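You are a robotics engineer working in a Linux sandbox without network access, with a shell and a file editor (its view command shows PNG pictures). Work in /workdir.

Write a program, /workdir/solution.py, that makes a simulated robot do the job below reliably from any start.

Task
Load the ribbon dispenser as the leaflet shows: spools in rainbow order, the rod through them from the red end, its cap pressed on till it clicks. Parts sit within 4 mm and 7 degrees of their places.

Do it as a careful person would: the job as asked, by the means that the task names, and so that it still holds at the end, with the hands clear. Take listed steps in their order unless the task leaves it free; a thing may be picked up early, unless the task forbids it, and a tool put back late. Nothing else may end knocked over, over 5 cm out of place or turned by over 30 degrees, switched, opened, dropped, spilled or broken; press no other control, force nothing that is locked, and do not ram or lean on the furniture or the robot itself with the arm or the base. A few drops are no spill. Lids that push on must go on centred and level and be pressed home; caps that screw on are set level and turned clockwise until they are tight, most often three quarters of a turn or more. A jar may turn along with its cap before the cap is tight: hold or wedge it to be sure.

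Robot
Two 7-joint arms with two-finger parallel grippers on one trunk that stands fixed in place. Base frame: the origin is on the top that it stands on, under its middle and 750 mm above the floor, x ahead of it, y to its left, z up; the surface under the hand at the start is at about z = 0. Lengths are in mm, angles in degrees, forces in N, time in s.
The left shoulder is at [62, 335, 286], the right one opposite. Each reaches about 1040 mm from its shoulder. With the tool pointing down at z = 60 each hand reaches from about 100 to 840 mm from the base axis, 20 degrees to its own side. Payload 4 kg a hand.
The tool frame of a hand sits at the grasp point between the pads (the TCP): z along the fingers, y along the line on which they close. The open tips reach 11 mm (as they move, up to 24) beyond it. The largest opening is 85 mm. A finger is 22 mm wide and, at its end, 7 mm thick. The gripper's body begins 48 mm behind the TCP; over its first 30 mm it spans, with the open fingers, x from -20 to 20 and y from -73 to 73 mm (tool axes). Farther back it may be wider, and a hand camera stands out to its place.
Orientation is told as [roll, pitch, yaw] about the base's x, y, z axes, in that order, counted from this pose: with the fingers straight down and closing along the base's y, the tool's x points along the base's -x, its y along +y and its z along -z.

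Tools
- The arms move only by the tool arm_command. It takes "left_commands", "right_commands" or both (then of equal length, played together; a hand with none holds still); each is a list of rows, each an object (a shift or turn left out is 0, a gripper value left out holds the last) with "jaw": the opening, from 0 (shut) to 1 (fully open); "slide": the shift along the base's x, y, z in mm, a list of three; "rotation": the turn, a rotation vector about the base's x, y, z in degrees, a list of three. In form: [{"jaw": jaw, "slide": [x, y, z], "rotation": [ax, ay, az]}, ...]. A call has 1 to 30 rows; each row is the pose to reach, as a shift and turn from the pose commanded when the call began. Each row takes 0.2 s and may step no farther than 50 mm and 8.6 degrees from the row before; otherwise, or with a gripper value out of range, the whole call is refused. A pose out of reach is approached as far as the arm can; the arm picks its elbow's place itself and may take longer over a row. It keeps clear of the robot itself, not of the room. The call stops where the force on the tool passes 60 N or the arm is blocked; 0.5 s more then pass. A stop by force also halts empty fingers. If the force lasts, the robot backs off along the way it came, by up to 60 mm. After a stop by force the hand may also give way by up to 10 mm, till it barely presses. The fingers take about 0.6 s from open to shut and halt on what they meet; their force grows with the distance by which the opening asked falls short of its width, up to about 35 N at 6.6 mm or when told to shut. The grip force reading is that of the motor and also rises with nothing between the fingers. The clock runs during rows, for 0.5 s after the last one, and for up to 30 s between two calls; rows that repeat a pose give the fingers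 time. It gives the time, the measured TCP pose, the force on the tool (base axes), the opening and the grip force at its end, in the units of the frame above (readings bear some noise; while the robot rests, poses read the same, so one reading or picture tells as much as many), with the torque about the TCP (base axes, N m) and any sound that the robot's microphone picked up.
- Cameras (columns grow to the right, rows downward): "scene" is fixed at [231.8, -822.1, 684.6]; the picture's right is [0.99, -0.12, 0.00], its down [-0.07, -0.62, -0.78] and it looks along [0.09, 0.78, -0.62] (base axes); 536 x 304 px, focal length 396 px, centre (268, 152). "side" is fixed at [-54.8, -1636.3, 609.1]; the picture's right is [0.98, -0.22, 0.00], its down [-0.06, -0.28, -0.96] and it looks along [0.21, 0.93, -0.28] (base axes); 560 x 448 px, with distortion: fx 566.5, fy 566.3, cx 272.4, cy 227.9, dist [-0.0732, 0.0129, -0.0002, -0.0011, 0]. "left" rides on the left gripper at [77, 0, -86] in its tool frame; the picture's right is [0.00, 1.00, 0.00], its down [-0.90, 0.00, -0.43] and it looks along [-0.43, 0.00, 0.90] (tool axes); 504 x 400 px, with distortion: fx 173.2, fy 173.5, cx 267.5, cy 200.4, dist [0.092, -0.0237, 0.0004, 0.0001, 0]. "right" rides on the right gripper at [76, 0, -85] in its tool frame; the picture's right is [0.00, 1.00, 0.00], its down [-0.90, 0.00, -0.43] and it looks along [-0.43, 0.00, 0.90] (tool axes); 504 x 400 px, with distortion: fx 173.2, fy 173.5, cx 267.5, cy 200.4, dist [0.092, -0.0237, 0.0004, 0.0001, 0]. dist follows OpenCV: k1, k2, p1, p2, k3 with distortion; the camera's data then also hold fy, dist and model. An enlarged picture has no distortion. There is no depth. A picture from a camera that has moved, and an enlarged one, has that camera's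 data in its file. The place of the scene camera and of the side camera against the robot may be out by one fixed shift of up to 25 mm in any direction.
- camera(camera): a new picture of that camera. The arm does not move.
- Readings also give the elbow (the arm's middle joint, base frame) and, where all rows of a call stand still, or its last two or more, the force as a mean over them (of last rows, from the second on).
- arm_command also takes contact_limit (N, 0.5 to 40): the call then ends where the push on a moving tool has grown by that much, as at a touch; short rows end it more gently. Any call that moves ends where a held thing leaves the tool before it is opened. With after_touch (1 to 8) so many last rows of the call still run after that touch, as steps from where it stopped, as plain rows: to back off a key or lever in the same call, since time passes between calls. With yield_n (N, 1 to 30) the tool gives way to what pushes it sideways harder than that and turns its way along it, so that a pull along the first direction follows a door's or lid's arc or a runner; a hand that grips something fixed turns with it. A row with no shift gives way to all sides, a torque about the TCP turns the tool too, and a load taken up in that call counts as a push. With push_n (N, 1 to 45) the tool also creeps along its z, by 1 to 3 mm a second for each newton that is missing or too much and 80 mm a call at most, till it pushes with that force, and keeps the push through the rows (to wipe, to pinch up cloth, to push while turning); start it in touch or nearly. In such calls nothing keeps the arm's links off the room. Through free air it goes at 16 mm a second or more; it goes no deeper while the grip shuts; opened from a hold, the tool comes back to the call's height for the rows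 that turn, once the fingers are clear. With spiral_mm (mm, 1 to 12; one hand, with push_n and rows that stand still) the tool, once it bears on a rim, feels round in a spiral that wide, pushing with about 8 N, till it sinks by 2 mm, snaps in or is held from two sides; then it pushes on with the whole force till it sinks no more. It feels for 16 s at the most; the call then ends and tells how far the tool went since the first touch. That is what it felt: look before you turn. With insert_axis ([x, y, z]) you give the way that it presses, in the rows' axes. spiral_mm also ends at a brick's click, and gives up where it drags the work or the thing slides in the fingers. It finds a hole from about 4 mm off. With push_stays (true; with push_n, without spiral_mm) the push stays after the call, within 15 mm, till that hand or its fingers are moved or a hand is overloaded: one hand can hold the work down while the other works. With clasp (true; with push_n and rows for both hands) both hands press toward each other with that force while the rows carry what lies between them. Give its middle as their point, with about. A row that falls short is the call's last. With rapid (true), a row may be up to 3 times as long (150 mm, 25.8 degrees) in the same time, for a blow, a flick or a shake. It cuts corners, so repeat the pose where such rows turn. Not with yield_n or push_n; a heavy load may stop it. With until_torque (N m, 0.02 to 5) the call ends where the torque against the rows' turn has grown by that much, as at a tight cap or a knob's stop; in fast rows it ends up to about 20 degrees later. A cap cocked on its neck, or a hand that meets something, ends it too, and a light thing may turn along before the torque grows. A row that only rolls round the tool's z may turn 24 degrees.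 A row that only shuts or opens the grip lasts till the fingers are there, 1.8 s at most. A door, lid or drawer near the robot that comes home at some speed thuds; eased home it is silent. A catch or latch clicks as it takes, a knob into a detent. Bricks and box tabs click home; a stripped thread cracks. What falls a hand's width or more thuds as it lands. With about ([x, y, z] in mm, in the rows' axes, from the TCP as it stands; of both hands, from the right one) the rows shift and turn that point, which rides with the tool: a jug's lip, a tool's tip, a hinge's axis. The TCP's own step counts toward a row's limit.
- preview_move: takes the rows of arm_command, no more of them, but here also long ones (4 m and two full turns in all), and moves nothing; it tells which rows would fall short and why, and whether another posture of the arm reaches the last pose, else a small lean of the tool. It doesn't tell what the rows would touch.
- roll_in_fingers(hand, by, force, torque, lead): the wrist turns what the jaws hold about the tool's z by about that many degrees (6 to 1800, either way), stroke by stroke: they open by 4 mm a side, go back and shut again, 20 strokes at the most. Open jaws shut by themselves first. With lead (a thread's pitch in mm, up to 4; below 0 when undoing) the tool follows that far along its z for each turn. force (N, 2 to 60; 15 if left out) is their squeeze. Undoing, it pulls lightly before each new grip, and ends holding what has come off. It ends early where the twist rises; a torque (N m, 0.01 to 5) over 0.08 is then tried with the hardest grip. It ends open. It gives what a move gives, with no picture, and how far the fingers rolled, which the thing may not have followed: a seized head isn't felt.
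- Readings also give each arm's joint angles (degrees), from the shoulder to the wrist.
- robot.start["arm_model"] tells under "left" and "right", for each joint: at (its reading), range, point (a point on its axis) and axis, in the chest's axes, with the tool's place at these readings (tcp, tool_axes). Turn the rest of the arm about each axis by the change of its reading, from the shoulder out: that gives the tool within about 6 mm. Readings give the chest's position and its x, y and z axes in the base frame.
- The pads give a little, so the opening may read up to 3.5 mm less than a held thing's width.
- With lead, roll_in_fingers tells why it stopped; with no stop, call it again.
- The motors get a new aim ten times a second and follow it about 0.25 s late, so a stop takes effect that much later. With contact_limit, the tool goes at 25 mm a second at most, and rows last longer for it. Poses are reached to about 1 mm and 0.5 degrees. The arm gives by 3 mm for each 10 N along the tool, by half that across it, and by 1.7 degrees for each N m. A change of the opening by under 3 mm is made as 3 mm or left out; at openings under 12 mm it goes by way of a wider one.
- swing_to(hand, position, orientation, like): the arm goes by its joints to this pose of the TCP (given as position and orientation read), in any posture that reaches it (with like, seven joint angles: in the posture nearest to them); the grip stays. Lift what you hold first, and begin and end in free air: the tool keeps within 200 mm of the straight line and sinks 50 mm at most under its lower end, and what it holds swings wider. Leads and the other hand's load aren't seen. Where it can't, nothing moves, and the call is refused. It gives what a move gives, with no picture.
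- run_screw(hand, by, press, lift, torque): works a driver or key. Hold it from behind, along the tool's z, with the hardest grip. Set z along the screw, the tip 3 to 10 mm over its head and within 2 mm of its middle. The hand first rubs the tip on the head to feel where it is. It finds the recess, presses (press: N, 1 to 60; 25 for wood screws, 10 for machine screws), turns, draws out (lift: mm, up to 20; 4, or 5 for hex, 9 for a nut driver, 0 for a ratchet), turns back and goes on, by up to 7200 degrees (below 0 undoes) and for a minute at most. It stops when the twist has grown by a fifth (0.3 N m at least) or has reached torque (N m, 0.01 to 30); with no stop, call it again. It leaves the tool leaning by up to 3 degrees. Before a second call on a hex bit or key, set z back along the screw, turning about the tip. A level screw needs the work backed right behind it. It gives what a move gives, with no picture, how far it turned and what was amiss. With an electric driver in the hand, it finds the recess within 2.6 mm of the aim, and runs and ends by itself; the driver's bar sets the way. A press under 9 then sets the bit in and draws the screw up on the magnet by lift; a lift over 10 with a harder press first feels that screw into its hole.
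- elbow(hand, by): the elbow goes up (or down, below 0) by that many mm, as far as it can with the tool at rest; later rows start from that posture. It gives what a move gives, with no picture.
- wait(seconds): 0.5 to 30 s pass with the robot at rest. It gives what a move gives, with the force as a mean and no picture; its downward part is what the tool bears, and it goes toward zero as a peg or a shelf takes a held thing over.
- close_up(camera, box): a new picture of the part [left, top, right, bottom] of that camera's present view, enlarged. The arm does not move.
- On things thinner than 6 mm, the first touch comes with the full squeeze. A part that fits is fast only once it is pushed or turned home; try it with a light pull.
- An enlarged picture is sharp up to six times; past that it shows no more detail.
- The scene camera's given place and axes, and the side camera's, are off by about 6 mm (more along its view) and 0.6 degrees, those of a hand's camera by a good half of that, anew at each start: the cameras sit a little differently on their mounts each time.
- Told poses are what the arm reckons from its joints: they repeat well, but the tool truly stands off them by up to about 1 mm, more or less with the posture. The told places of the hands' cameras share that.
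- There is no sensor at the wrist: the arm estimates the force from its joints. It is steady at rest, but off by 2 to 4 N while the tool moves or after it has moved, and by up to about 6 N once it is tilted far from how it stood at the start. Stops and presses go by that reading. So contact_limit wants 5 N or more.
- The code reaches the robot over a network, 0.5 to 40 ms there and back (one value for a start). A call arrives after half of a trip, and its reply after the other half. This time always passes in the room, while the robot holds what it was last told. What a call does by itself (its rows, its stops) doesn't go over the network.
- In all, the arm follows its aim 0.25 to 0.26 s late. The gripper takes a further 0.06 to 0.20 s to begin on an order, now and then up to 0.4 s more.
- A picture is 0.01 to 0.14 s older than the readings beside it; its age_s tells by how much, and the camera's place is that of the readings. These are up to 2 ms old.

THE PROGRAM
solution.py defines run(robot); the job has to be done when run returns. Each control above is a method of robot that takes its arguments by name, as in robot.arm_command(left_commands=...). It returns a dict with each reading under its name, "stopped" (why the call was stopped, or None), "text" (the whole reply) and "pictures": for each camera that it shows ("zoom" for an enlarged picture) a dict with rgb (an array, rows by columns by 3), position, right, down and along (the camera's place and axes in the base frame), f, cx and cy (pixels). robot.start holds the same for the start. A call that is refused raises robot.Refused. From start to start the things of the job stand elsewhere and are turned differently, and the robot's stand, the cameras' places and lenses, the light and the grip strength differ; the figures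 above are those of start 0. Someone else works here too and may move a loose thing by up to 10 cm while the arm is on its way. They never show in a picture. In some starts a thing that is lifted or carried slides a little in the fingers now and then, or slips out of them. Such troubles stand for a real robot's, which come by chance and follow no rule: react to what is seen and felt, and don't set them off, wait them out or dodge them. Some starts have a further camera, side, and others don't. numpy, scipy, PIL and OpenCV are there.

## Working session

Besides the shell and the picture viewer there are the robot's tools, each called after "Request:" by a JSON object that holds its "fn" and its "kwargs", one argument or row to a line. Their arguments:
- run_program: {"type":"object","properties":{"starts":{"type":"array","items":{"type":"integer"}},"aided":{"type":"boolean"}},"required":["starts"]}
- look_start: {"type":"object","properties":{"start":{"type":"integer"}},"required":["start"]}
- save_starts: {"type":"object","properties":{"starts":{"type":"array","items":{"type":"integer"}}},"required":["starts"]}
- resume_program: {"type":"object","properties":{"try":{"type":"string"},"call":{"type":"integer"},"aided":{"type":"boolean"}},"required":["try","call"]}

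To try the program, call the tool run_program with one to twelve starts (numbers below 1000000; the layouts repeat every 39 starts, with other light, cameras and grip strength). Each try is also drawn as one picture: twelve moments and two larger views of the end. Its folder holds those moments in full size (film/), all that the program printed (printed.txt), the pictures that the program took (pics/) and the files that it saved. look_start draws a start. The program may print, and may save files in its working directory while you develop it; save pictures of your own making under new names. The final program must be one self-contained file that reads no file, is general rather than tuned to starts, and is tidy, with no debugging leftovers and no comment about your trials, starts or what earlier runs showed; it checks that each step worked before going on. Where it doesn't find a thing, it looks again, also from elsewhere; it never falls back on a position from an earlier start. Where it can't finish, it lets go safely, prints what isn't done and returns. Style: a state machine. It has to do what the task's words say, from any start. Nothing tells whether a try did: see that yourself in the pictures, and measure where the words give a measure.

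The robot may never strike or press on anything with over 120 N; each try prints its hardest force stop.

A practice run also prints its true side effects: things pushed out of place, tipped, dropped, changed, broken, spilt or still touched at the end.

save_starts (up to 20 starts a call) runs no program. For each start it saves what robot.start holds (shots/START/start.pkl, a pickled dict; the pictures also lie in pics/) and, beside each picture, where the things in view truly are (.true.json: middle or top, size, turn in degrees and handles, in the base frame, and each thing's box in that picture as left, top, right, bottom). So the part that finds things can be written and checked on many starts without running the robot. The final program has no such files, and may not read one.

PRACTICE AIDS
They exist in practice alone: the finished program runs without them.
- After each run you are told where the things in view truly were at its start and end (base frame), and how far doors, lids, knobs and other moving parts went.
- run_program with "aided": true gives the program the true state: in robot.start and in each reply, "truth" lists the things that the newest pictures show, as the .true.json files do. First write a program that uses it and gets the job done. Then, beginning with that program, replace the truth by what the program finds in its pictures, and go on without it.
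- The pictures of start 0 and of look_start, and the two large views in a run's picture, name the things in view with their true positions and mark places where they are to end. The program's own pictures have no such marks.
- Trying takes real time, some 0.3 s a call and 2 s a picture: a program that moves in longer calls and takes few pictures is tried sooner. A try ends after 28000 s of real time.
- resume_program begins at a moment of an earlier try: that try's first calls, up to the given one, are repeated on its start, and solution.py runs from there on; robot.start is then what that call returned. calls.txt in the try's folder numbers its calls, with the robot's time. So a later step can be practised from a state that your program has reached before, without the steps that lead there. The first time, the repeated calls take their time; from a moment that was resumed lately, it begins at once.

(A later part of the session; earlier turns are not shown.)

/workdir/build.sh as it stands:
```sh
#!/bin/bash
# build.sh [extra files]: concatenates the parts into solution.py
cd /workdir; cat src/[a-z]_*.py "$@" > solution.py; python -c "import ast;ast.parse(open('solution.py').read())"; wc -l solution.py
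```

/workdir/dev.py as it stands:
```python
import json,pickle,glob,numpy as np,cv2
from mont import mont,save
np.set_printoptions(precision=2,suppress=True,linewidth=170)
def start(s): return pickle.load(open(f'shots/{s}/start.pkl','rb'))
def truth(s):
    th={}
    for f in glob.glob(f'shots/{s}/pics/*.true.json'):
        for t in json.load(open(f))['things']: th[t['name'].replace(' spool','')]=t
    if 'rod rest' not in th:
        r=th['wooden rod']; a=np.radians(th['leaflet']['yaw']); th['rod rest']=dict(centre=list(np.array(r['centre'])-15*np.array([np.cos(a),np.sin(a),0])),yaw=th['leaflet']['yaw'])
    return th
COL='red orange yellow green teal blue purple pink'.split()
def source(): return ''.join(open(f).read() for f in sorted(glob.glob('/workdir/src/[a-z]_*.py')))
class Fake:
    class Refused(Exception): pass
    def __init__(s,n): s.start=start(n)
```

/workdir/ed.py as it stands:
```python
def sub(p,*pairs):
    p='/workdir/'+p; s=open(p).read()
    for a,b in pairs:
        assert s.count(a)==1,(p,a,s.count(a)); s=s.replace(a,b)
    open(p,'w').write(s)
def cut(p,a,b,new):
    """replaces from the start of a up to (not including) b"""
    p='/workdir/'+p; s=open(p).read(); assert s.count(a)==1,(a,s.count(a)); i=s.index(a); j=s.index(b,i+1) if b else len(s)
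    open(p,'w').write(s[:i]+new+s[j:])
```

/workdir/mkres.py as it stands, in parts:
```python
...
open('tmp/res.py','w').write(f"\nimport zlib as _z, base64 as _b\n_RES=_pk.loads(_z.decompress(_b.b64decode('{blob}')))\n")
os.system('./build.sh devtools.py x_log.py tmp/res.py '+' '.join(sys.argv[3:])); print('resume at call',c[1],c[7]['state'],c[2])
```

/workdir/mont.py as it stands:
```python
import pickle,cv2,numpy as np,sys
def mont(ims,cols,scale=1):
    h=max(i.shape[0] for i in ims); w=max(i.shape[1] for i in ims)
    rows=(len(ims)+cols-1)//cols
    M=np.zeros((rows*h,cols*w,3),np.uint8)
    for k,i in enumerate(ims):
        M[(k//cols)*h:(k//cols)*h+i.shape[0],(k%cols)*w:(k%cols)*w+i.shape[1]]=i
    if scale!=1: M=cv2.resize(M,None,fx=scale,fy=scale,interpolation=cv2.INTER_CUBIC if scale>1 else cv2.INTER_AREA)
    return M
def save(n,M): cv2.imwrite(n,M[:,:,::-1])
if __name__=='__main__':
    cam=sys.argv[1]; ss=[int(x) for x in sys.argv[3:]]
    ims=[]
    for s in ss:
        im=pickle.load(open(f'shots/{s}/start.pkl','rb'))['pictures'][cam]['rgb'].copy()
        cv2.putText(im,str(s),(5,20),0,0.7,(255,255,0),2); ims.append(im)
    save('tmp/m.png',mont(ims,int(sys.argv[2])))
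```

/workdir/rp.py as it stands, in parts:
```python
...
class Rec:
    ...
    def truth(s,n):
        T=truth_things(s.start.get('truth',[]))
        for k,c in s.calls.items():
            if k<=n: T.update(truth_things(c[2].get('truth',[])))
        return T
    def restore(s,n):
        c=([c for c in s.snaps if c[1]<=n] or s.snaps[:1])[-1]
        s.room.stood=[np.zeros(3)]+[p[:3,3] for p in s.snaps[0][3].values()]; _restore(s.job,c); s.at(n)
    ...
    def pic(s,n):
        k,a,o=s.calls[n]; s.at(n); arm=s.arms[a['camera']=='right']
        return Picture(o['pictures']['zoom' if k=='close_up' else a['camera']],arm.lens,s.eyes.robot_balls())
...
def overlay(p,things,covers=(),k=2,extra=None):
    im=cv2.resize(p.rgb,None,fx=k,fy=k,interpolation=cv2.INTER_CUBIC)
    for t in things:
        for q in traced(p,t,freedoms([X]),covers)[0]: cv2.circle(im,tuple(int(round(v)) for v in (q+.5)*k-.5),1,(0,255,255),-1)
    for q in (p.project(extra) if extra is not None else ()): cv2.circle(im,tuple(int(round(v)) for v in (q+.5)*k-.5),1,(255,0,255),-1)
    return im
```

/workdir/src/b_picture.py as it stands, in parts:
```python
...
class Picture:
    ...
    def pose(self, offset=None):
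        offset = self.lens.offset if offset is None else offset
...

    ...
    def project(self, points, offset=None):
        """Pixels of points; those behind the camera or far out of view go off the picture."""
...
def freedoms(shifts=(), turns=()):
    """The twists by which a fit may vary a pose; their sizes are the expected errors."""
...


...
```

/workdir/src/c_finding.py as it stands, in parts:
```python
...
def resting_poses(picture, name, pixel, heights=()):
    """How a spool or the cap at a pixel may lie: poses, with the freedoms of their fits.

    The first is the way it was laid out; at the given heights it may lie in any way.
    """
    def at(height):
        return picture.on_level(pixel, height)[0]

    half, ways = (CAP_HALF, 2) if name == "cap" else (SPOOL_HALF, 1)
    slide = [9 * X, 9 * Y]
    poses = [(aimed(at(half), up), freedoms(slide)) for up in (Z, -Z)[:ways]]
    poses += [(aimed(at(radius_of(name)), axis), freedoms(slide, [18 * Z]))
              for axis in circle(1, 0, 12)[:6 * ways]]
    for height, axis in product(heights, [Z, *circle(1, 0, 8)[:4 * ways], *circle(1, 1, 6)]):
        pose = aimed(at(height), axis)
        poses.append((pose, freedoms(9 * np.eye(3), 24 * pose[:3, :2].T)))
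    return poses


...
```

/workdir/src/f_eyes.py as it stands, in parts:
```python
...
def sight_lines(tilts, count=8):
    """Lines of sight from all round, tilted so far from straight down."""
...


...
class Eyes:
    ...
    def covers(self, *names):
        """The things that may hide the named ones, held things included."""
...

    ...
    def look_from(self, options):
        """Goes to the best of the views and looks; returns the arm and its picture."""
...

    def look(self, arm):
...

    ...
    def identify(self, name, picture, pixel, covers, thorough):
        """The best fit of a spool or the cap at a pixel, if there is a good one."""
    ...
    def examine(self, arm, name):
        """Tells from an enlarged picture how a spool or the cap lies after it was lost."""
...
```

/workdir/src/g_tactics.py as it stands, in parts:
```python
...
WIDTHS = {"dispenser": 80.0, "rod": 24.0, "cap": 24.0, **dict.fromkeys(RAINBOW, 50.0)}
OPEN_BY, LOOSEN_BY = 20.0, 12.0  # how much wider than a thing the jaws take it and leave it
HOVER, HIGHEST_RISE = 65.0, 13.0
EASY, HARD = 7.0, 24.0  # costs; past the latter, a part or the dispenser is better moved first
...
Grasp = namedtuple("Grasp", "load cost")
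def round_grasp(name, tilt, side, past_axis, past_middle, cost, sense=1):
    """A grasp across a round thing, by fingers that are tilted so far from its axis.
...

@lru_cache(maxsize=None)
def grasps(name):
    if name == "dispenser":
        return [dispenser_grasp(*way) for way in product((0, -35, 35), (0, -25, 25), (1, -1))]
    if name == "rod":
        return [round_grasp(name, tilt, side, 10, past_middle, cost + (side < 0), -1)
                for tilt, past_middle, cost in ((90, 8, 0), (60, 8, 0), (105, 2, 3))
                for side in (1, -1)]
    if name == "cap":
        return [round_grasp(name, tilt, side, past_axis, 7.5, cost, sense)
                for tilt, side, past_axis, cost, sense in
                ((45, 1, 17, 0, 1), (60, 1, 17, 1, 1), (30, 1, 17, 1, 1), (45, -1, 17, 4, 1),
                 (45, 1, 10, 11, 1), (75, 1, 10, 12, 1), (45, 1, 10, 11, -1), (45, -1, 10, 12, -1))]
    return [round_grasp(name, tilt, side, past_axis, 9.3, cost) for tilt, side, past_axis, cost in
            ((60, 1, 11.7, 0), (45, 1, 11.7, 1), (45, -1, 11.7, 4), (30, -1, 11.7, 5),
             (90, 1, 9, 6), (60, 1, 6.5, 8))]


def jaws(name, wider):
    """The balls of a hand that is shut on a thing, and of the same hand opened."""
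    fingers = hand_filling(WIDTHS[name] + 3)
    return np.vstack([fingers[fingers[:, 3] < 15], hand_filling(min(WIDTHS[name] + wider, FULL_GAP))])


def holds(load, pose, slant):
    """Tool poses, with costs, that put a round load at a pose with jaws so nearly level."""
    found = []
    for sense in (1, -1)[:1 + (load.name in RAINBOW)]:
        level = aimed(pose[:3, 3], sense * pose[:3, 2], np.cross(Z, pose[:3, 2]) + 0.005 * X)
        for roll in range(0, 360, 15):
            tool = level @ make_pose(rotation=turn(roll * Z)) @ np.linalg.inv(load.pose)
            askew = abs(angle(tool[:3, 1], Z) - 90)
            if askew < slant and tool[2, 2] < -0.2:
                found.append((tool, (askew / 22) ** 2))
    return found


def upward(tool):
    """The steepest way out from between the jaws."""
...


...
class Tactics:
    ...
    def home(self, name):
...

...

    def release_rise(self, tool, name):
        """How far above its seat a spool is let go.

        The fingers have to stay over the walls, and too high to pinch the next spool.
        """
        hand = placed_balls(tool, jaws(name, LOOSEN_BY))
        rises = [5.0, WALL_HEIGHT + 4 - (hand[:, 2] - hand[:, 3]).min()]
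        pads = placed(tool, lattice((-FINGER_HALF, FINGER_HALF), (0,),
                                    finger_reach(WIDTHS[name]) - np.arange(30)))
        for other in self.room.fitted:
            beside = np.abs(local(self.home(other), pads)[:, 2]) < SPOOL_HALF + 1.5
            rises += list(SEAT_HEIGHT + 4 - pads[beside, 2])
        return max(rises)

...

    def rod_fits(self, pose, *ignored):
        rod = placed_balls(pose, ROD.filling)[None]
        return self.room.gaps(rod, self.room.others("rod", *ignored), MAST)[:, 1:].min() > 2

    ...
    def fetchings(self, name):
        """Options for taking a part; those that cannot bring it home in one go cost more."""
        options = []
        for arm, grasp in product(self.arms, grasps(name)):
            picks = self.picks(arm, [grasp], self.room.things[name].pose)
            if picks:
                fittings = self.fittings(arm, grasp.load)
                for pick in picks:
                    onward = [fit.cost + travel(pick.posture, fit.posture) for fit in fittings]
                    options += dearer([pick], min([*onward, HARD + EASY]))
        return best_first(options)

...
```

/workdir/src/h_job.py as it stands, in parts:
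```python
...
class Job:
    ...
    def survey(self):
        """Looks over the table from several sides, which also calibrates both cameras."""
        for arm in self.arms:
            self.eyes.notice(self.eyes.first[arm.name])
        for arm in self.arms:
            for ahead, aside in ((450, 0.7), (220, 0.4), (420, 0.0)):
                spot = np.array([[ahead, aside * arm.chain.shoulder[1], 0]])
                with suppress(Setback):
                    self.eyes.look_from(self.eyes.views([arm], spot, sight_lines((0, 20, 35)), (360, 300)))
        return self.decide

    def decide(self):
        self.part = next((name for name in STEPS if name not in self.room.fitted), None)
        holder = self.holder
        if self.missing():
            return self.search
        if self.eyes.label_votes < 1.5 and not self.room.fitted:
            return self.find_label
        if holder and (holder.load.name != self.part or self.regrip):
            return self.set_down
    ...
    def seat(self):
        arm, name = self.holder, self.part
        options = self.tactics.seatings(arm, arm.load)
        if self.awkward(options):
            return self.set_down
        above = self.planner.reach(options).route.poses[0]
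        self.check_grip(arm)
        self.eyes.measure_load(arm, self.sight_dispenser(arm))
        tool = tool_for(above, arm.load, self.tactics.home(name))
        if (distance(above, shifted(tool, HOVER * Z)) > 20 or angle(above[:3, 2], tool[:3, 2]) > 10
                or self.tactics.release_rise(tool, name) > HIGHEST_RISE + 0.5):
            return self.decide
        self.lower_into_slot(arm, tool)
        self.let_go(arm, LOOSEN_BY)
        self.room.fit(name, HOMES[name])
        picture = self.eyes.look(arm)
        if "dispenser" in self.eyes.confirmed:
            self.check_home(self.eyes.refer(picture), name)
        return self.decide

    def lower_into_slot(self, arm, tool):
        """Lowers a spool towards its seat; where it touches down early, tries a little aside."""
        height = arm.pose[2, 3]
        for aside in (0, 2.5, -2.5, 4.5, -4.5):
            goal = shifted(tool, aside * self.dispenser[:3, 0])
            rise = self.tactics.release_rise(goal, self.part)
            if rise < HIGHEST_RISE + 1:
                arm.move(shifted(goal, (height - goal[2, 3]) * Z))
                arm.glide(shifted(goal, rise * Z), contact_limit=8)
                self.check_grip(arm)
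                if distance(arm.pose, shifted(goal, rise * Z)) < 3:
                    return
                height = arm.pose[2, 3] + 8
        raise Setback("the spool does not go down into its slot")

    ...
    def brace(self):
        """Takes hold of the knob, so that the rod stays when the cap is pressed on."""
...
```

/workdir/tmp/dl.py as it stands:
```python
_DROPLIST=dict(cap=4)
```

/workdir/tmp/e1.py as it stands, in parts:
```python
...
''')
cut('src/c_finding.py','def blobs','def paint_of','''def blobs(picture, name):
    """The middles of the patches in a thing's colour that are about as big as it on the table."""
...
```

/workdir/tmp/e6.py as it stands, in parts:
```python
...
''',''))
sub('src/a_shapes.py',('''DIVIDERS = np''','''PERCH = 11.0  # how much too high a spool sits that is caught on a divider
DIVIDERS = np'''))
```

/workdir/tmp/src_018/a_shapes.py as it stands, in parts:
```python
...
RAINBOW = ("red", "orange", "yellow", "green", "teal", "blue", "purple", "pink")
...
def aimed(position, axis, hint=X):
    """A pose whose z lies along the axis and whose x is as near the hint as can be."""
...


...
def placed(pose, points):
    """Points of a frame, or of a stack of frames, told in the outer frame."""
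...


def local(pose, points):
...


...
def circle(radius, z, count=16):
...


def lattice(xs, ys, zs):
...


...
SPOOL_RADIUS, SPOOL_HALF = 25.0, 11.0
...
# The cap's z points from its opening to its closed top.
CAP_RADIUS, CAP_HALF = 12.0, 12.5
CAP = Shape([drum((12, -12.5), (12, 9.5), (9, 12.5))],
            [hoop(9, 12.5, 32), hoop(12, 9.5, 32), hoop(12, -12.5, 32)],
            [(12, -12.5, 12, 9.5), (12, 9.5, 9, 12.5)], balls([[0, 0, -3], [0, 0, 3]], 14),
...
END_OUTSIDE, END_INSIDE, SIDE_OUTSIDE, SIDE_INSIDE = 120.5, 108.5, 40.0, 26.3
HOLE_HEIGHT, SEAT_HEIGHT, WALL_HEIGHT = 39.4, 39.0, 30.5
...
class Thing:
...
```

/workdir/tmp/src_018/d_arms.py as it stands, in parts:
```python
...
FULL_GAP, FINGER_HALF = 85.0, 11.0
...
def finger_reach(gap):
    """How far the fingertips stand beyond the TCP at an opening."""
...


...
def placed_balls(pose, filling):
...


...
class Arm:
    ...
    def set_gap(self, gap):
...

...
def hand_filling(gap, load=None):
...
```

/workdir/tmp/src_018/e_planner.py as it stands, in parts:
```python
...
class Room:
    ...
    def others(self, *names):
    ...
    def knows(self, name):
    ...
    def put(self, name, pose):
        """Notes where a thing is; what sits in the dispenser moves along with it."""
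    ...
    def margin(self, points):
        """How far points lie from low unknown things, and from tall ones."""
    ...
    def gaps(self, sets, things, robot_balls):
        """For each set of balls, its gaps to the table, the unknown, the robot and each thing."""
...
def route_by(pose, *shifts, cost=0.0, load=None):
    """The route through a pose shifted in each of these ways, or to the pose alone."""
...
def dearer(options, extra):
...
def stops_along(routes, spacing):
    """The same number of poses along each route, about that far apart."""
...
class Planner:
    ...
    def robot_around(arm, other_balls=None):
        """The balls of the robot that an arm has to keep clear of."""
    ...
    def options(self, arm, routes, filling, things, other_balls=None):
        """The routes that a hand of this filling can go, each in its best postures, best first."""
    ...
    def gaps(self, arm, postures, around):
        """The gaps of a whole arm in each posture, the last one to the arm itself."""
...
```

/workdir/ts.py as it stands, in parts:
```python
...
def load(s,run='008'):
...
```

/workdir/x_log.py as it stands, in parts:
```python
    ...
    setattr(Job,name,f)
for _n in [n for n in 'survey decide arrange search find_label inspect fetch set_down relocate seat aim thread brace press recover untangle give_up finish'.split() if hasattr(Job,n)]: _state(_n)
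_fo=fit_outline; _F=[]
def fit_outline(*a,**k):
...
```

```bash
cd /workdir && grep -n "" runs/019_start34/log.txt | sed -n '/STATE brace cap/,$p' | cut -c1-190 | head -40; grep -n "" runs/019_start33/log.txt | sed -n '/STATE seat red/,/STATE fetch orange/p' | grep -v "  ! arm" | cut -c1-170 | head -50
```

```text
186: 414.7 #255 STATE brace cap
187: 414.7 #255 REFUSED swing_to it found no way there; nothing moved
188: 422.5 #257    ! swing_to stopped (right hand): the held thing left the tool; the commanded pose ['heard: thud'] [array([ 0.5, -0.8, -0.3]), array([ 0.4,  0. , -0.1])]
189: 422.5 #257 SETBACK stopped (right hand): the held thing left the tool; the commanded pose is now the measured one
190: 422.5 #257 STATE recover cap
191: 422.5 #257   LOSE cap [('dispenser', 0.36, 172), ('dispenser', 0.38, 135), ('cap', 0.83, 95)]
192: 422.5 #257 STATE search cap
193: 428.3 #259   reach left 0.5 [ 258.3 -230.3  216.1] [-3.2 -3.1 -8.9] dq 0
194: 428.3 #260   home? cap False ('cap', -0.0, 59) [1.  0.7 0. ]
195: 428.3 #260   look cap:5.8 dis:1.0 | lost [] votes 16.4 leaf
196: 428.3 #260 STATE fetch cap
197: 428.3 #260 SETBACK no arm has a free way there
198: 428.3 #260 STATE untangle cap
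199: 428.3 #260 STATE recover cap
200: 432.3 #262   look  | lost [] votes 16.4 leaf
201: 432.3 #263   look  | lost [] votes 16.4 leaf
202: 432.3 #263 STATE fetch cap
203: 432.3 #263 SETBACK no arm has a free way there
204: 432.3 #263 STATE untangle cap
205: 432.3 #263 STATE recover cap
206: 432.3 #264   look  | lost [] votes 16.4 leaf
207: 432.3 #265   look  | lost [] votes 16.4 leaf
208: 432.3 #265 STATE fetch cap
209: 432.3 #265 SETBACK no arm has a free way there
210: 432.3 #265 STATE untangle cap
211: 432.3 #265 STATE recover cap
212: 432.3 #266   look  | lost [] votes 16.4 leaf
213: 432.3 #267   look  | lost [] votes 16.4 leaf
214: 432.3 #267 STATE fetch cap
215: 432.3 #267 SETBACK no arm has a free way there
216: 432.3 #267 STATE untangle cap
217: 432.3 #267 STATE recover cap
218: 432.3 #268   look  | lost [] votes 16.4 leaf
219: 432.3 #269   look  | lost [] votes 16.4 leaf
220: 432.3 #269 STATE fetch cap
221: 432.3 #269 SETBACK no arm has a free way there
222: 432.3 #269 STATE untangle cap
223: 432.3 #269 STATE recover cap
224: 432.3 #270   look  | lost [] votes 16.4 leaf
225: 432.3 #271   look  | lost [] votes 16.4 leaf
20:  60.7 #28 STATE seat red
21:  64.6 #29 REFUSED swing_to it found no way there; nothing moved
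22:  68.8 #31   reach left 2.6 [586.7 125.8 115.8] [ 4.8  1.2 -8.7] dq 1
23:  68.8 #32   look dis:0.3 gre:1.1 ora:1.3 rod:0.7 tea:1.4 | lost [] votes 2.1 leaf
24:  68.8 #32   refer ('dispenser', 0.82, 218) [-0.1 -0.   0.2]
25:  68.8 #32   hold [('red', 0.87, 115), ('red', 0.87, 115)] [ 2.  -0.2 -4.7] 2.1
27:  73.2 #34   glide off [0.1 0.1 4.5] [ 0.  -0.5  0.1]
28:  75.4 #36   glide off [ 1.4 -0.1  2.9] [-0.1 -0.5 -0.1]
29:  76.3 #37   glide off [-1.2 -0.4 -2.5] [-0.   0.5 -0.1]
31:  77.4 #38   glide off [-0.8  0.1  4.6] [ 0.3  0.1 -0. ]
33:  79.6 #40   glide off [-0.3  0.8  6.1] [-0.1 -0.3  0.1]
35:  81.9 #42   glide off [0.7 0.9 5.1] [ 0.  -0.5  0.2]
36:  81.9 #42 SETBACK the spool does not go down into its slot
37:  81.9 #42 STATE recover red
38:  83.3 #43 STATE seat red
39:  83.3 #43 STATE set_down red
40:  86.2 #44   reach left 0.9 [308.  -64.9  99.7] [ 5.3  0.1 -8.5] dq 1
41:  86.2 #45   look cap:0.9 dis:0.2 gre:0.9 ora:2.6 pin:1.5 | lost [] votes 2.1 leaf
42:  86.2 #45   hold [('red', 0.88, 115), ('red', 0.88, 115)] [-0.4  0.   0.5] 0.4
43:  93.0 #50 STATE fetch red
44:  94.0 #51   reach left 4.0 [304.3 -64.7 101.4] [ 5.  -0.  -8.7] dq 0
45:  94.9 #53   look cap:0.8 dis:0.8 gre:1.6 ora:0.5 pin:1.4 red:0.6 | lost [] votes 2.1 leaf
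46: 100.0 #56   grip 49.2
47: 101.4 #57 STATE seat red
48: 104.1 #58   reach left 2.6 [592.9 127.7 116. ] [ 4.9  1.2 -8.7] dq 2
49: 104.1 #59   look dis:0.2 gre:0.8 ora:0.7 rod:1.1 tea:0.5 | lost [] votes 2.1 leaf
50: 104.1 #59   refer ('dispenser', 0.79, 219) [ 0.1  0.  -0.1]
51: 104.1 #59   hold [('red', 0.9, 115), ('red', 0.9, 115)] [ 4.1 -0.3 -4.1] 1.8
53: 108.6 #61   glide off [-0.8 -0.2  5.5] [-0.  -0.6  0. ]
55: 110.6 #63   glide off [ 0.2 -0.1  7.9] [ 0.   0.2 -0. ]
57: 112.9 #65   glide off [ 0.1 -0.   6.4] [-0.  -0.6 -0.1]
59: 115.1 #67   glide off [0.3 0.  7.4] [ 0.   0.2 -0. ]
61: 117.4 #69   glide off [-0.1 -0.3  6.5] [ 0.  -0.4  0.1]
62: 117.4 #69 SETBACK the spool does not go down into its slot
63: 117.4 #69 STATE recover red
64: 118.8 #70 STATE set_down red
65: 121.7 #71   reach left 0.8 [309.7 -64.5 101.1] [ 5.2 -0.  -8.5] dq 1
66: 121.7 #72   look cap:1.0 dis:0.7 gre:1.9 ora:2.5 pin:1.6 | lost [] votes 2.1 leaf
67: 121.7 #72   hold [('red', 0.89, 115), ('red', 0.89, 115)] [ 0.1  0.4 -0. ] 0.8
68: 128.2 #77 STATE relocate red
69: 136.1 #79   reach right 6.1 [513.3 108.3  88.5] [ -0.   0. -10.] dq 0
70: 137.0 #81   look dis:1.6 gre:1.8 rod:1.8 | lost [] votes 2.1 leaf
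71: 141.4 #84   grip 80.0
72: 146.5 #88   glide off [0.9 0.6 2.1] [-0.2 -0.2  0.1]
74: 147.5 #89   glide off [-1.  -0.3 15.2] [-0.   0.4 -0. ]
75: 150.7 #93   look blu:2.0 cap:1.8 dis:1.5 pin:1.2 | lost [] votes 2.1 leaf
76: 150.7 #93 STATE fetch red
77: 157.9 #95   reach left 3.8 [303.9 -64.9 101.1] [ 5.  -0.  -8.6] dq 1
78: 158.9 #97   look cap:1.0 dis:1.2 gre:2.3 pin:1.6 red:0.5 | lost [] votes 2.1 leaf
79: 164.0 #100   grip 48.8
```

```bash
cd /workdir && cat > tmp/h2.py <<'E'
from rp import *
from mont import *
r=Rec('019_start34'); ims=[]
r.restore(260); cap=r.room.things['cap']; print(cap.pose, r.truth(260)['cap'].position)
print([t for t in r.calls[260][2]['truth'] if 'cap' in t['name']])
p=r.pic(260); ims.append(p.rgb)
px=p.project(cap.position); im=overlay(p,[cap],(),8); x,y=(px*8).astype(int); ims.append(im[max(y-200,0):y+200,max(x-250,0):x+250])
save('tmp/m.png',mont(ims,2))
print(len(r.job.tactics.fetchings('cap')))
E
./py tmp/h2.py; ls runs/019_start34/film
```

```text
[[  0.7   0.   -0.7 158.6]
 [  0.7   0.    0.7 -90.8]
 [  0.   -1.    0.   12. ]
 [  0.    0.    0.    1. ]] [163. -93.  15.]
[{'name': 'end cap', 'centre': [163.0, -93.0, 15.0], 'size': [24.0, 24.0, 25.0], 'yaw': 56.0, 'tilt': 135, 'foot_top_z': [-5.0, 36.0]}]
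0
00_0s.png
01_28s.png
02_46s.png
03_74s.png
04_103s.png
05_129s.png
06_161s.png
07_191s.png
08_239s.png
09_299s.png
10_356s.png
11_437s.png
```

View /workdir/tmp/m.png

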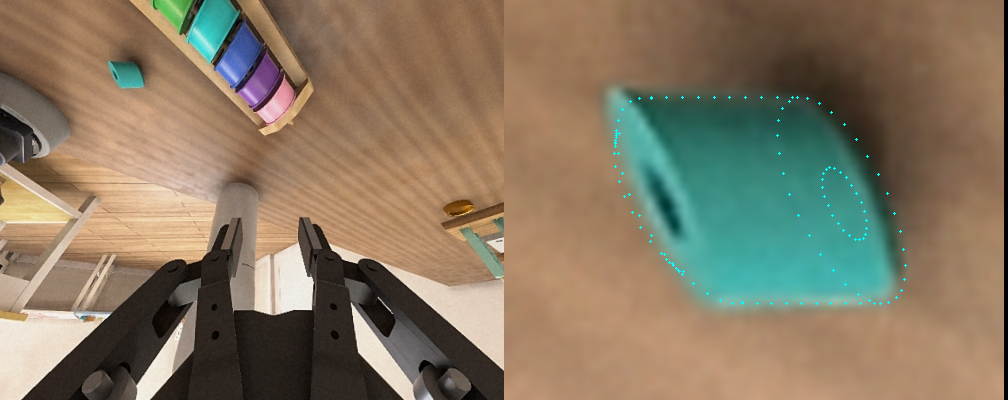

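```bash
cd /workdir && cat > tmp/h2.py <<'E'
from rp import *
r=Rec('019_start34'); r.restore(260); T=r.job.tactics; room=r.room; pose=room.things['cap'].pose
print([t.name for t in room.others('cap')])
for arm in r.arms:
  for g in grasps('cap'):
    for tool,c in holds(g.load,pose,10):
        rt=route_by(tool,HOVER*upward(tool),0)
        hands=placed_balls(stops_along([rt],14),jaws('cap',OPEN_BY)).reshape(1,-1,4)
        gp=room.gaps(hands,room.others('cap'),np.vstack([T.planner.robot_around(arm),arm.chain.column]))[0]
        print(arm.name,g.cost,tool[:3,2],gp[:3],gp[3:].min().round(1),len(T.planner.options(arm,[rt],jaws('cap',OPEN_BY),room.others('cap'))))
print(room.margin(pose[:3,3]))
from mont import *
im=np.dstack([room.bare*255,(room.margins[...,0]>0)*255,(room.margins[...,1]>0)*255]).astype(np.uint8)
save('tmp/m.png',cv2.resize(im[20:130,30:170][::-1,::-1],None,fx=5,fy=5,interpolation=0))
E
./py tmp/h2.py
```

```text
['dispenser', 'rod rest', 'leaflet', 'red', 'orange', 'yellow', 'green', 'teal', 'blue', 'purple', 'pink', 'rod']
left 0 [ 0.5 -0.5 -0.7] [ -4.2 323.3 -75.2] 50.0 0
left 1 [ 0.4 -0.3 -0.9] [ -4.3 382.6 -56.2] 50.0 0
left 1 [ 0.6 -0.6 -0.5] [-28.8 278.3 -71. ] 50.0 0
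left 4 [ 0.5 -0.5 -0.7] [ -4.2 323.3 -55.5] 50.0 0
left 11 [ 0.5 -0.5 -0.7] [  2.8 323.3 -75. ] 50.0 0
left 12 [ 0.2 -0.2 -1. ] [  2.3 430.7 -20. ] 44.7 0
left 11 [-0.5  0.5 -0.7] [  2.8 380.1 112.9] -32.6 0
left 12 [-0.5  0.5 -0.7] [  2.8 380.1 112.9] 0.0 0
right 0 [ 0.5 -0.5 -0.7] [ -4.2 323.3 -75.2] 50.0 0
right 1 [ 0.4 -0.3 -0.9] [ -4.3 382.6 -56.2] 50.0 0
right 1 [ 0.6 -0.6 -0.5] [-28.8 278.3 -71. ] 50.0 0
right 4 [ 0.5 -0.5 -0.7] [ -4.2 323.3 -55.5] 50.0 0
right 11 [ 0.5 -0.5 -0.7] [  2.8 323.3 -75. ] 50.0 0
right 12 [ 0.2 -0.2 -1. ] [  2.3 430.7 -20. ] 44.7 0
right 11 [-0.5  0.5 -0.7] [  2.8 380.1 112.9] -32.6 0
right 12 [-0.5  0.5 -0.7] [  2.8 380.1 112.9] 0.0 0
[558.4 558.4]
```

```bash
cd /workdir && grep -n "WIDTHS\|jaws(" src/*.py | cut -c1-160
```

```text
src/g_tactics.py:4:WIDTHS = {"dispenser": 80.0, "rod": 24.0, "cap": 24.0, **dict.fromkeys(RAINBOW, 50.0)}
src/g_tactics.py:22:    sin, cos, tip = np.sin(np.radians(tilt)), np.cos(np.radians(tilt)), finger_reach(WIDTHS[name])
src/g_tactics.py:33:    tool = make_pose(tips - finger_reach(WIDTHS["dispenser"]) * rotation[:, 2], rotation)
src/g_tactics.py:55:def jaws(name, wider):
src/g_tactics.py:57:    fingers = hand_filling(WIDTHS[name] + 3)
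src/g_tactics.py:58:    return np.vstack([fingers[fingers[:, 3] < 15], hand_filling(min(WIDTHS[name] + wider, FULL_GAP))])
src/g_tactics.py:117:        return self.planner.options(arm, routes, jaws(name, OPEN_BY), self.room.others(name))
src/g_tactics.py:124:        hand = placed_balls(tool, jaws(name, LOOSEN_BY))
src/g_tactics.py:127:                                    finger_reach(WIDTHS[name]) - np.arange(30)))
src/g_tactics.py:139:        return self.planner.options(arm, routes, jaws(load.name, LOOSEN_BY),
src/g_tactics.py:153:        return self.planner.options(arm, routes, jaws("rod", OPEN_BY), self.room.others("rod"))
src/g_tactics.py:161:        return self.planner.options(arm, routes, jaws("cap", OPEN_BY),
src/g_tactics.py:170:                body = arm.other.body(postures, jaws("rod", OPEN_BY)).reshape(-1, 4)
src/h_job.py:161:        arm.set_gap(WIDTHS[name] + OPEN_BY)
src/h_job.py:175:                or not self.planner.options(arm, [route], jaws(name, OPEN_BY), things)):
src/h_job.py:180:        if abs(arm.gap - WIDTHS[name]) > 3.5:
src/h_job.py:188:        if abs(arm.gap - WIDTHS[name]) > 5:
src/h_job.py:253:                if abs(arm.gap - WIDTHS["dispenser"]) < 5:
```

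```bash
cd /workdir && cat > tmp/e4.py <<'E'
from ed import *
cut('src/g_tactics.py','def jaws(name, wider)','def holds','''@lru_cache(maxsize=None)
def makeshifts(name):
    """Groups of further grasps, for getting a part out of a tight place and laying it down anew."""
    if name == "rod":
        return [[round_grasp(name, tilt, side, 10, 4, 0, -1) for tilt in (45, 75, 120) for side in (1, -1)]]
    senses, past_axis = ((1, -1), 10) if name == "cap" else ((1,), 6.5)
    depth = finger_reach(24) - past_axis
    return [[round_grasp(name, tilt, side, past_axis, past_middle, 3 - past_middle / 3, sense)
             for tilt, side, past_middle, sense in product(range(0, 91, 30), (1, -1), (9.3, 4), senses)],
            [Grasp(Thing(name, aimed(depth * Z, sense * Y)), 2) for sense in senses]]


def width_of(load):
    """How wide a load is between the fingers, which may hold a spool by its faces."""
    return 2 * SPOOL_HALF if load.name in RAINBOW and abs(load.axis[1]) > 0.7 else WIDTHS[load.name]


def jaws(load, wider):
    """The balls of a hand that is shut on a load, and of the same hand opened."""
    fingers = hand_filling(width_of(load) + 3)
    return np.vstack([fingers[fingers[:, 3] < 15], hand_filling(min(width_of(load) + wider, FULL_GAP))])


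''')
cut('src/g_tactics.py','    def release_rise','    def rod_fits','''    def release_rise(self, tool, load):
        """How far above its seat a spool is let go.

        The fingers have to stay over the walls, and too high to pinch the next spool.
        """
        hand = placed_balls(tool, jaws(load, LOOSEN_BY))
        pads = local(self.room.things["dispenser"].pose, placed(tool, lattice(
            (-FINGER_HALF, FINGER_HALF), (0,), finger_reach(width_of(load)) - np.arange(30))))
        floors = np.where(np.abs(pads[:, 0]) > END_INSIDE - 0.5, SEAT_HEIGHT + 12, 0)
        for seat in self.room.fitted.values():
            floors[np.abs(pads[:, 0] - seat[0, 3]) < SPOOL_HALF + 1.5] = SEAT_HEIGHT + 4
        return max(5.0, WALL_HEIGHT + 4 - (hand[:, 2] - hand[:, 3]).min(), *(floors - pads[:, 2]))

    def seatings(self, arm, load):
        routes = []
        for tool, cost in holds(load, self.home(load.name), 10):
            rise = self.release_rise(tool, load)
            if rise < HIGHEST_RISE:
                routes.append(route_by(tool, HOVER * Z, rise * Z, cost=cost, load=load))
        return self.planner.options(arm, routes, jaws(load, LOOSEN_BY), self.room.others(load.name))

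''')
sub('src/g_tactics.py',
('jaws(name, OPEN_BY), self.room.others(name))','jaws(ways[0].load, OPEN_BY), self.room.others(name))'),
('jaws("rod", OPEN_BY), self.room.others("rod"))','jaws(load, OPEN_BY), self.room.others("rod"))'),
('jaws("cap", OPEN_BY),','jaws(load, OPEN_BY),'),
('jaws("rod", OPEN_BY)).reshape','jaws(brace.route.load, OPEN_BY)).reshape'),
('''        options = []
        for arm, grasp in product(self.arms, grasps(name)):
            picks = self.picks(arm, [grasp], self.room.things[name].pose)
''','''        options, pose = [], self.room.things[name].pose
        for arm, ways in product(self.arms, makeshifts(name)):
            options += dearer(self.picks(arm, ways, pose), 2 * HARD)
        for arm, grasp in product(self.arms, grasps(name)):
            picks = self.picks(arm, [grasp], pose)
'''))
sub('src/h_job.py',
('arm.set_gap(WIDTHS[name] + OPEN_BY)','arm.set_gap(width_of(load) + OPEN_BY)'),
('[route], jaws(name, OPEN_BY), things','[route], jaws(load, OPEN_BY), things'),
('abs(arm.gap - WIDTHS[name]) > 3.5','abs(arm.gap - width_of(load)) > 3.5'),
('abs(arm.gap - WIDTHS[name]) > 5','abs(arm.gap - width_of(arm.load)) > 5'),
('abs(arm.gap - WIDTHS["dispenser"]) < 5','abs(arm.gap - width_of(load)) < 5'),
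('self.tactics.release_rise(tool, name)','self.tactics.release_rise(tool, arm.load)'),
('self.tactics.release_rise(goal, self.part)','self.tactics.release_rise(goal, arm.load)'),
('''        for arm in self.arms:
            self.eyes.look(arm)
        return self.decide
''','''        for arm in self.arms:
            self.eyes.look(arm)
        self.stuck = self.visits["untangle", self.part] % 4 == 0
        loose = self.part not in (None, "rod", *self.room.fitted) and self.room.knows(self.part)
        return self.study if loose else self.decide

    def study(self):
        """Takes a close look at a part that cannot be taken as it seems to lie."""
        top = self.room.things[self.part].position + 20 * Z
        views = self.eyes.views(self.arms, top[None], sight_lines((0, 25, 45)), (150, 220),
                                self.room.others(self.part))
        with suppress(NoWay):
            arm, _ = self.eyes.look_from(views)
            if self.part in self.eyes.confirmed:
                self.eyes.examine(arm, self.part)
        return self.decide
'''))
sub('src/c_finding.py',
('''    for height, axis in product(heights''','''    if name == "cap":
        poses += [(aimed(at(BEVEL_HEIGHT), axis), freedoms(slide, [25 * Z])) for axis in circle(1, -1, 8)]
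    for height, axis in product(heights'''))
sub('src/a_shapes.py',('CAP_RADIUS, CAP_HALF = 12.0, 12.5\n','CAP_RADIUS, CAP_HALF = 12.0, 12.5\nBEVEL_HEIGHT = 15.2  # of its middle, when it stands on its bevel\n'))
sub('x_log.py',("recover untangle give_up","recover untangle study give_up"))
E
./py tmp/e4.py; cat > tmp/h2.py <<'E'
from rp import *
r=Rec('019_start34'); r.restore(260); T=r.job.tactics; room=r.room
p=r.pic(260); px=p.project(room.things['cap'].position); cov=r.eyes.covers('cap')
for pose,tw in resting_poses(p,'cap',px):
    f=fit_outline([p],'cap',pose,tw,cov); print(f.pose[:3,3],f.pose[:3,2],round(f.quality,2),f.count)
t=time.time(); o=T.fetchings('cap'); print(len(o),time.time()-t,[(round(x.cost),x.arm.name,x.route.poses[1][:3,2]) for x in o[:3]])
f=r.eyes.identify('cap',p,px,cov,True); print(f); room.put('cap',f.pose)
t=time.time(); o=T.fetchings('cap'); print(len(o),time.time()-t,[(round(x.cost),x.arm.name,x.route.poses[1][:3,2]) for x in o[:3]])
E
./py tmp/h2.py
```

```text
[166.1 -95.8  12.5] [0. 0. 1.] 0.39 102
[169.8 -96.2  12.5] [ 0.  0. -1.] 0.39 94
[168.1 -89.1  12. ] [ 1.  -0.2  0. ] 0.29 108
[159.6 -93.   12. ] [0.9 0.5 0. ] 0.44 106
[165.9 -89.8  12. ] [0.8 0.6 0. ] 0.29 104
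[158.5 -95.1  12. ] [-0.  1.  0.] 0.23 100
[158.6 -90.7  12. ] [-0.7  0.7  0. ] 0.54 118
[158.6 -90.8  12. ] [-0.7  0.7  0. ] 0.54 118
[166.2 -94.2  12. ] [-1.  0.  0.] 0.39 118
[161.4 -91.7  12. ] [-0.8 -0.5  0. ] 0.43 120
[161.9 -91.3  12. ] [-0.7 -0.7  0. ] 0.46 99
[168.1 -95.1  12. ] [-0.2 -1.   0. ] 0.25 102
[159.4 -91.5  12. ] [ 0.7 -0.7  0. ] 0.47 108
[159.4 -91.5  12. ] [ 0.7 -0.7  0. ] 0.47 108
[157.  -92.7  15.2] [ 0.7 -0.1 -0.7] 0.31 100
[160.5 -94.4  15.2] [ 0.4  0.6 -0.7] 0.42 120
[157.9 -93.6  15.2] [ 0.1  0.7 -0.7] 0.25 116
[160.3 -91.4  15.2] [-0.6  0.4 -0.7] 0.46 93
[160.3 -94.7  15.2] [-0.7  0.  -0.7] 0.39 92
[156.5 -93.9  15.2] [-0.6 -0.3 -0.7] 0.33 94
[161.9 -92.4  15.2] [ 0.3 -0.6 -0.7] 0.71 98
[161.9 -92.5  15.2] [ 0.3 -0.6 -0.7] 0.71 98
70 0.1680140495300293 [(49, 'left', array([-0.,  0., -1.])), (49, 'left', array([ 0., -0., -1.])), (49, 'left', array([-0.,  0., -1.]))]
Fit(pose=array([[  0.9,   0.3,   0.3, 161.9],
       [  0.5,  -0.6,  -0.6, -92.4],
       [ -0. ,   0.7,  -0.7,  15.2],
       [  0. ,   0. ,   0. ,   1. ]]), quality=0.6747810517902305, count=98)
120 0.16873908042907715 [(44, 'left', array([ 0.,  0., -1.])), (44, 'left', array([ 0.,  0., -1.])), (44, 'left', array([ 0.,  0., -1.]))]
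```

```bash
cd /workdir && echo "_DROPLIST=dict(red=1,yellow=1,teal=1,purple=1,pink=1,rod=1,cap=1)" > tmp/dl.py; ./build.sh devtools.py x_log.py tmp/dl.py x_drop.py
```

```text
2601 solution.py
```

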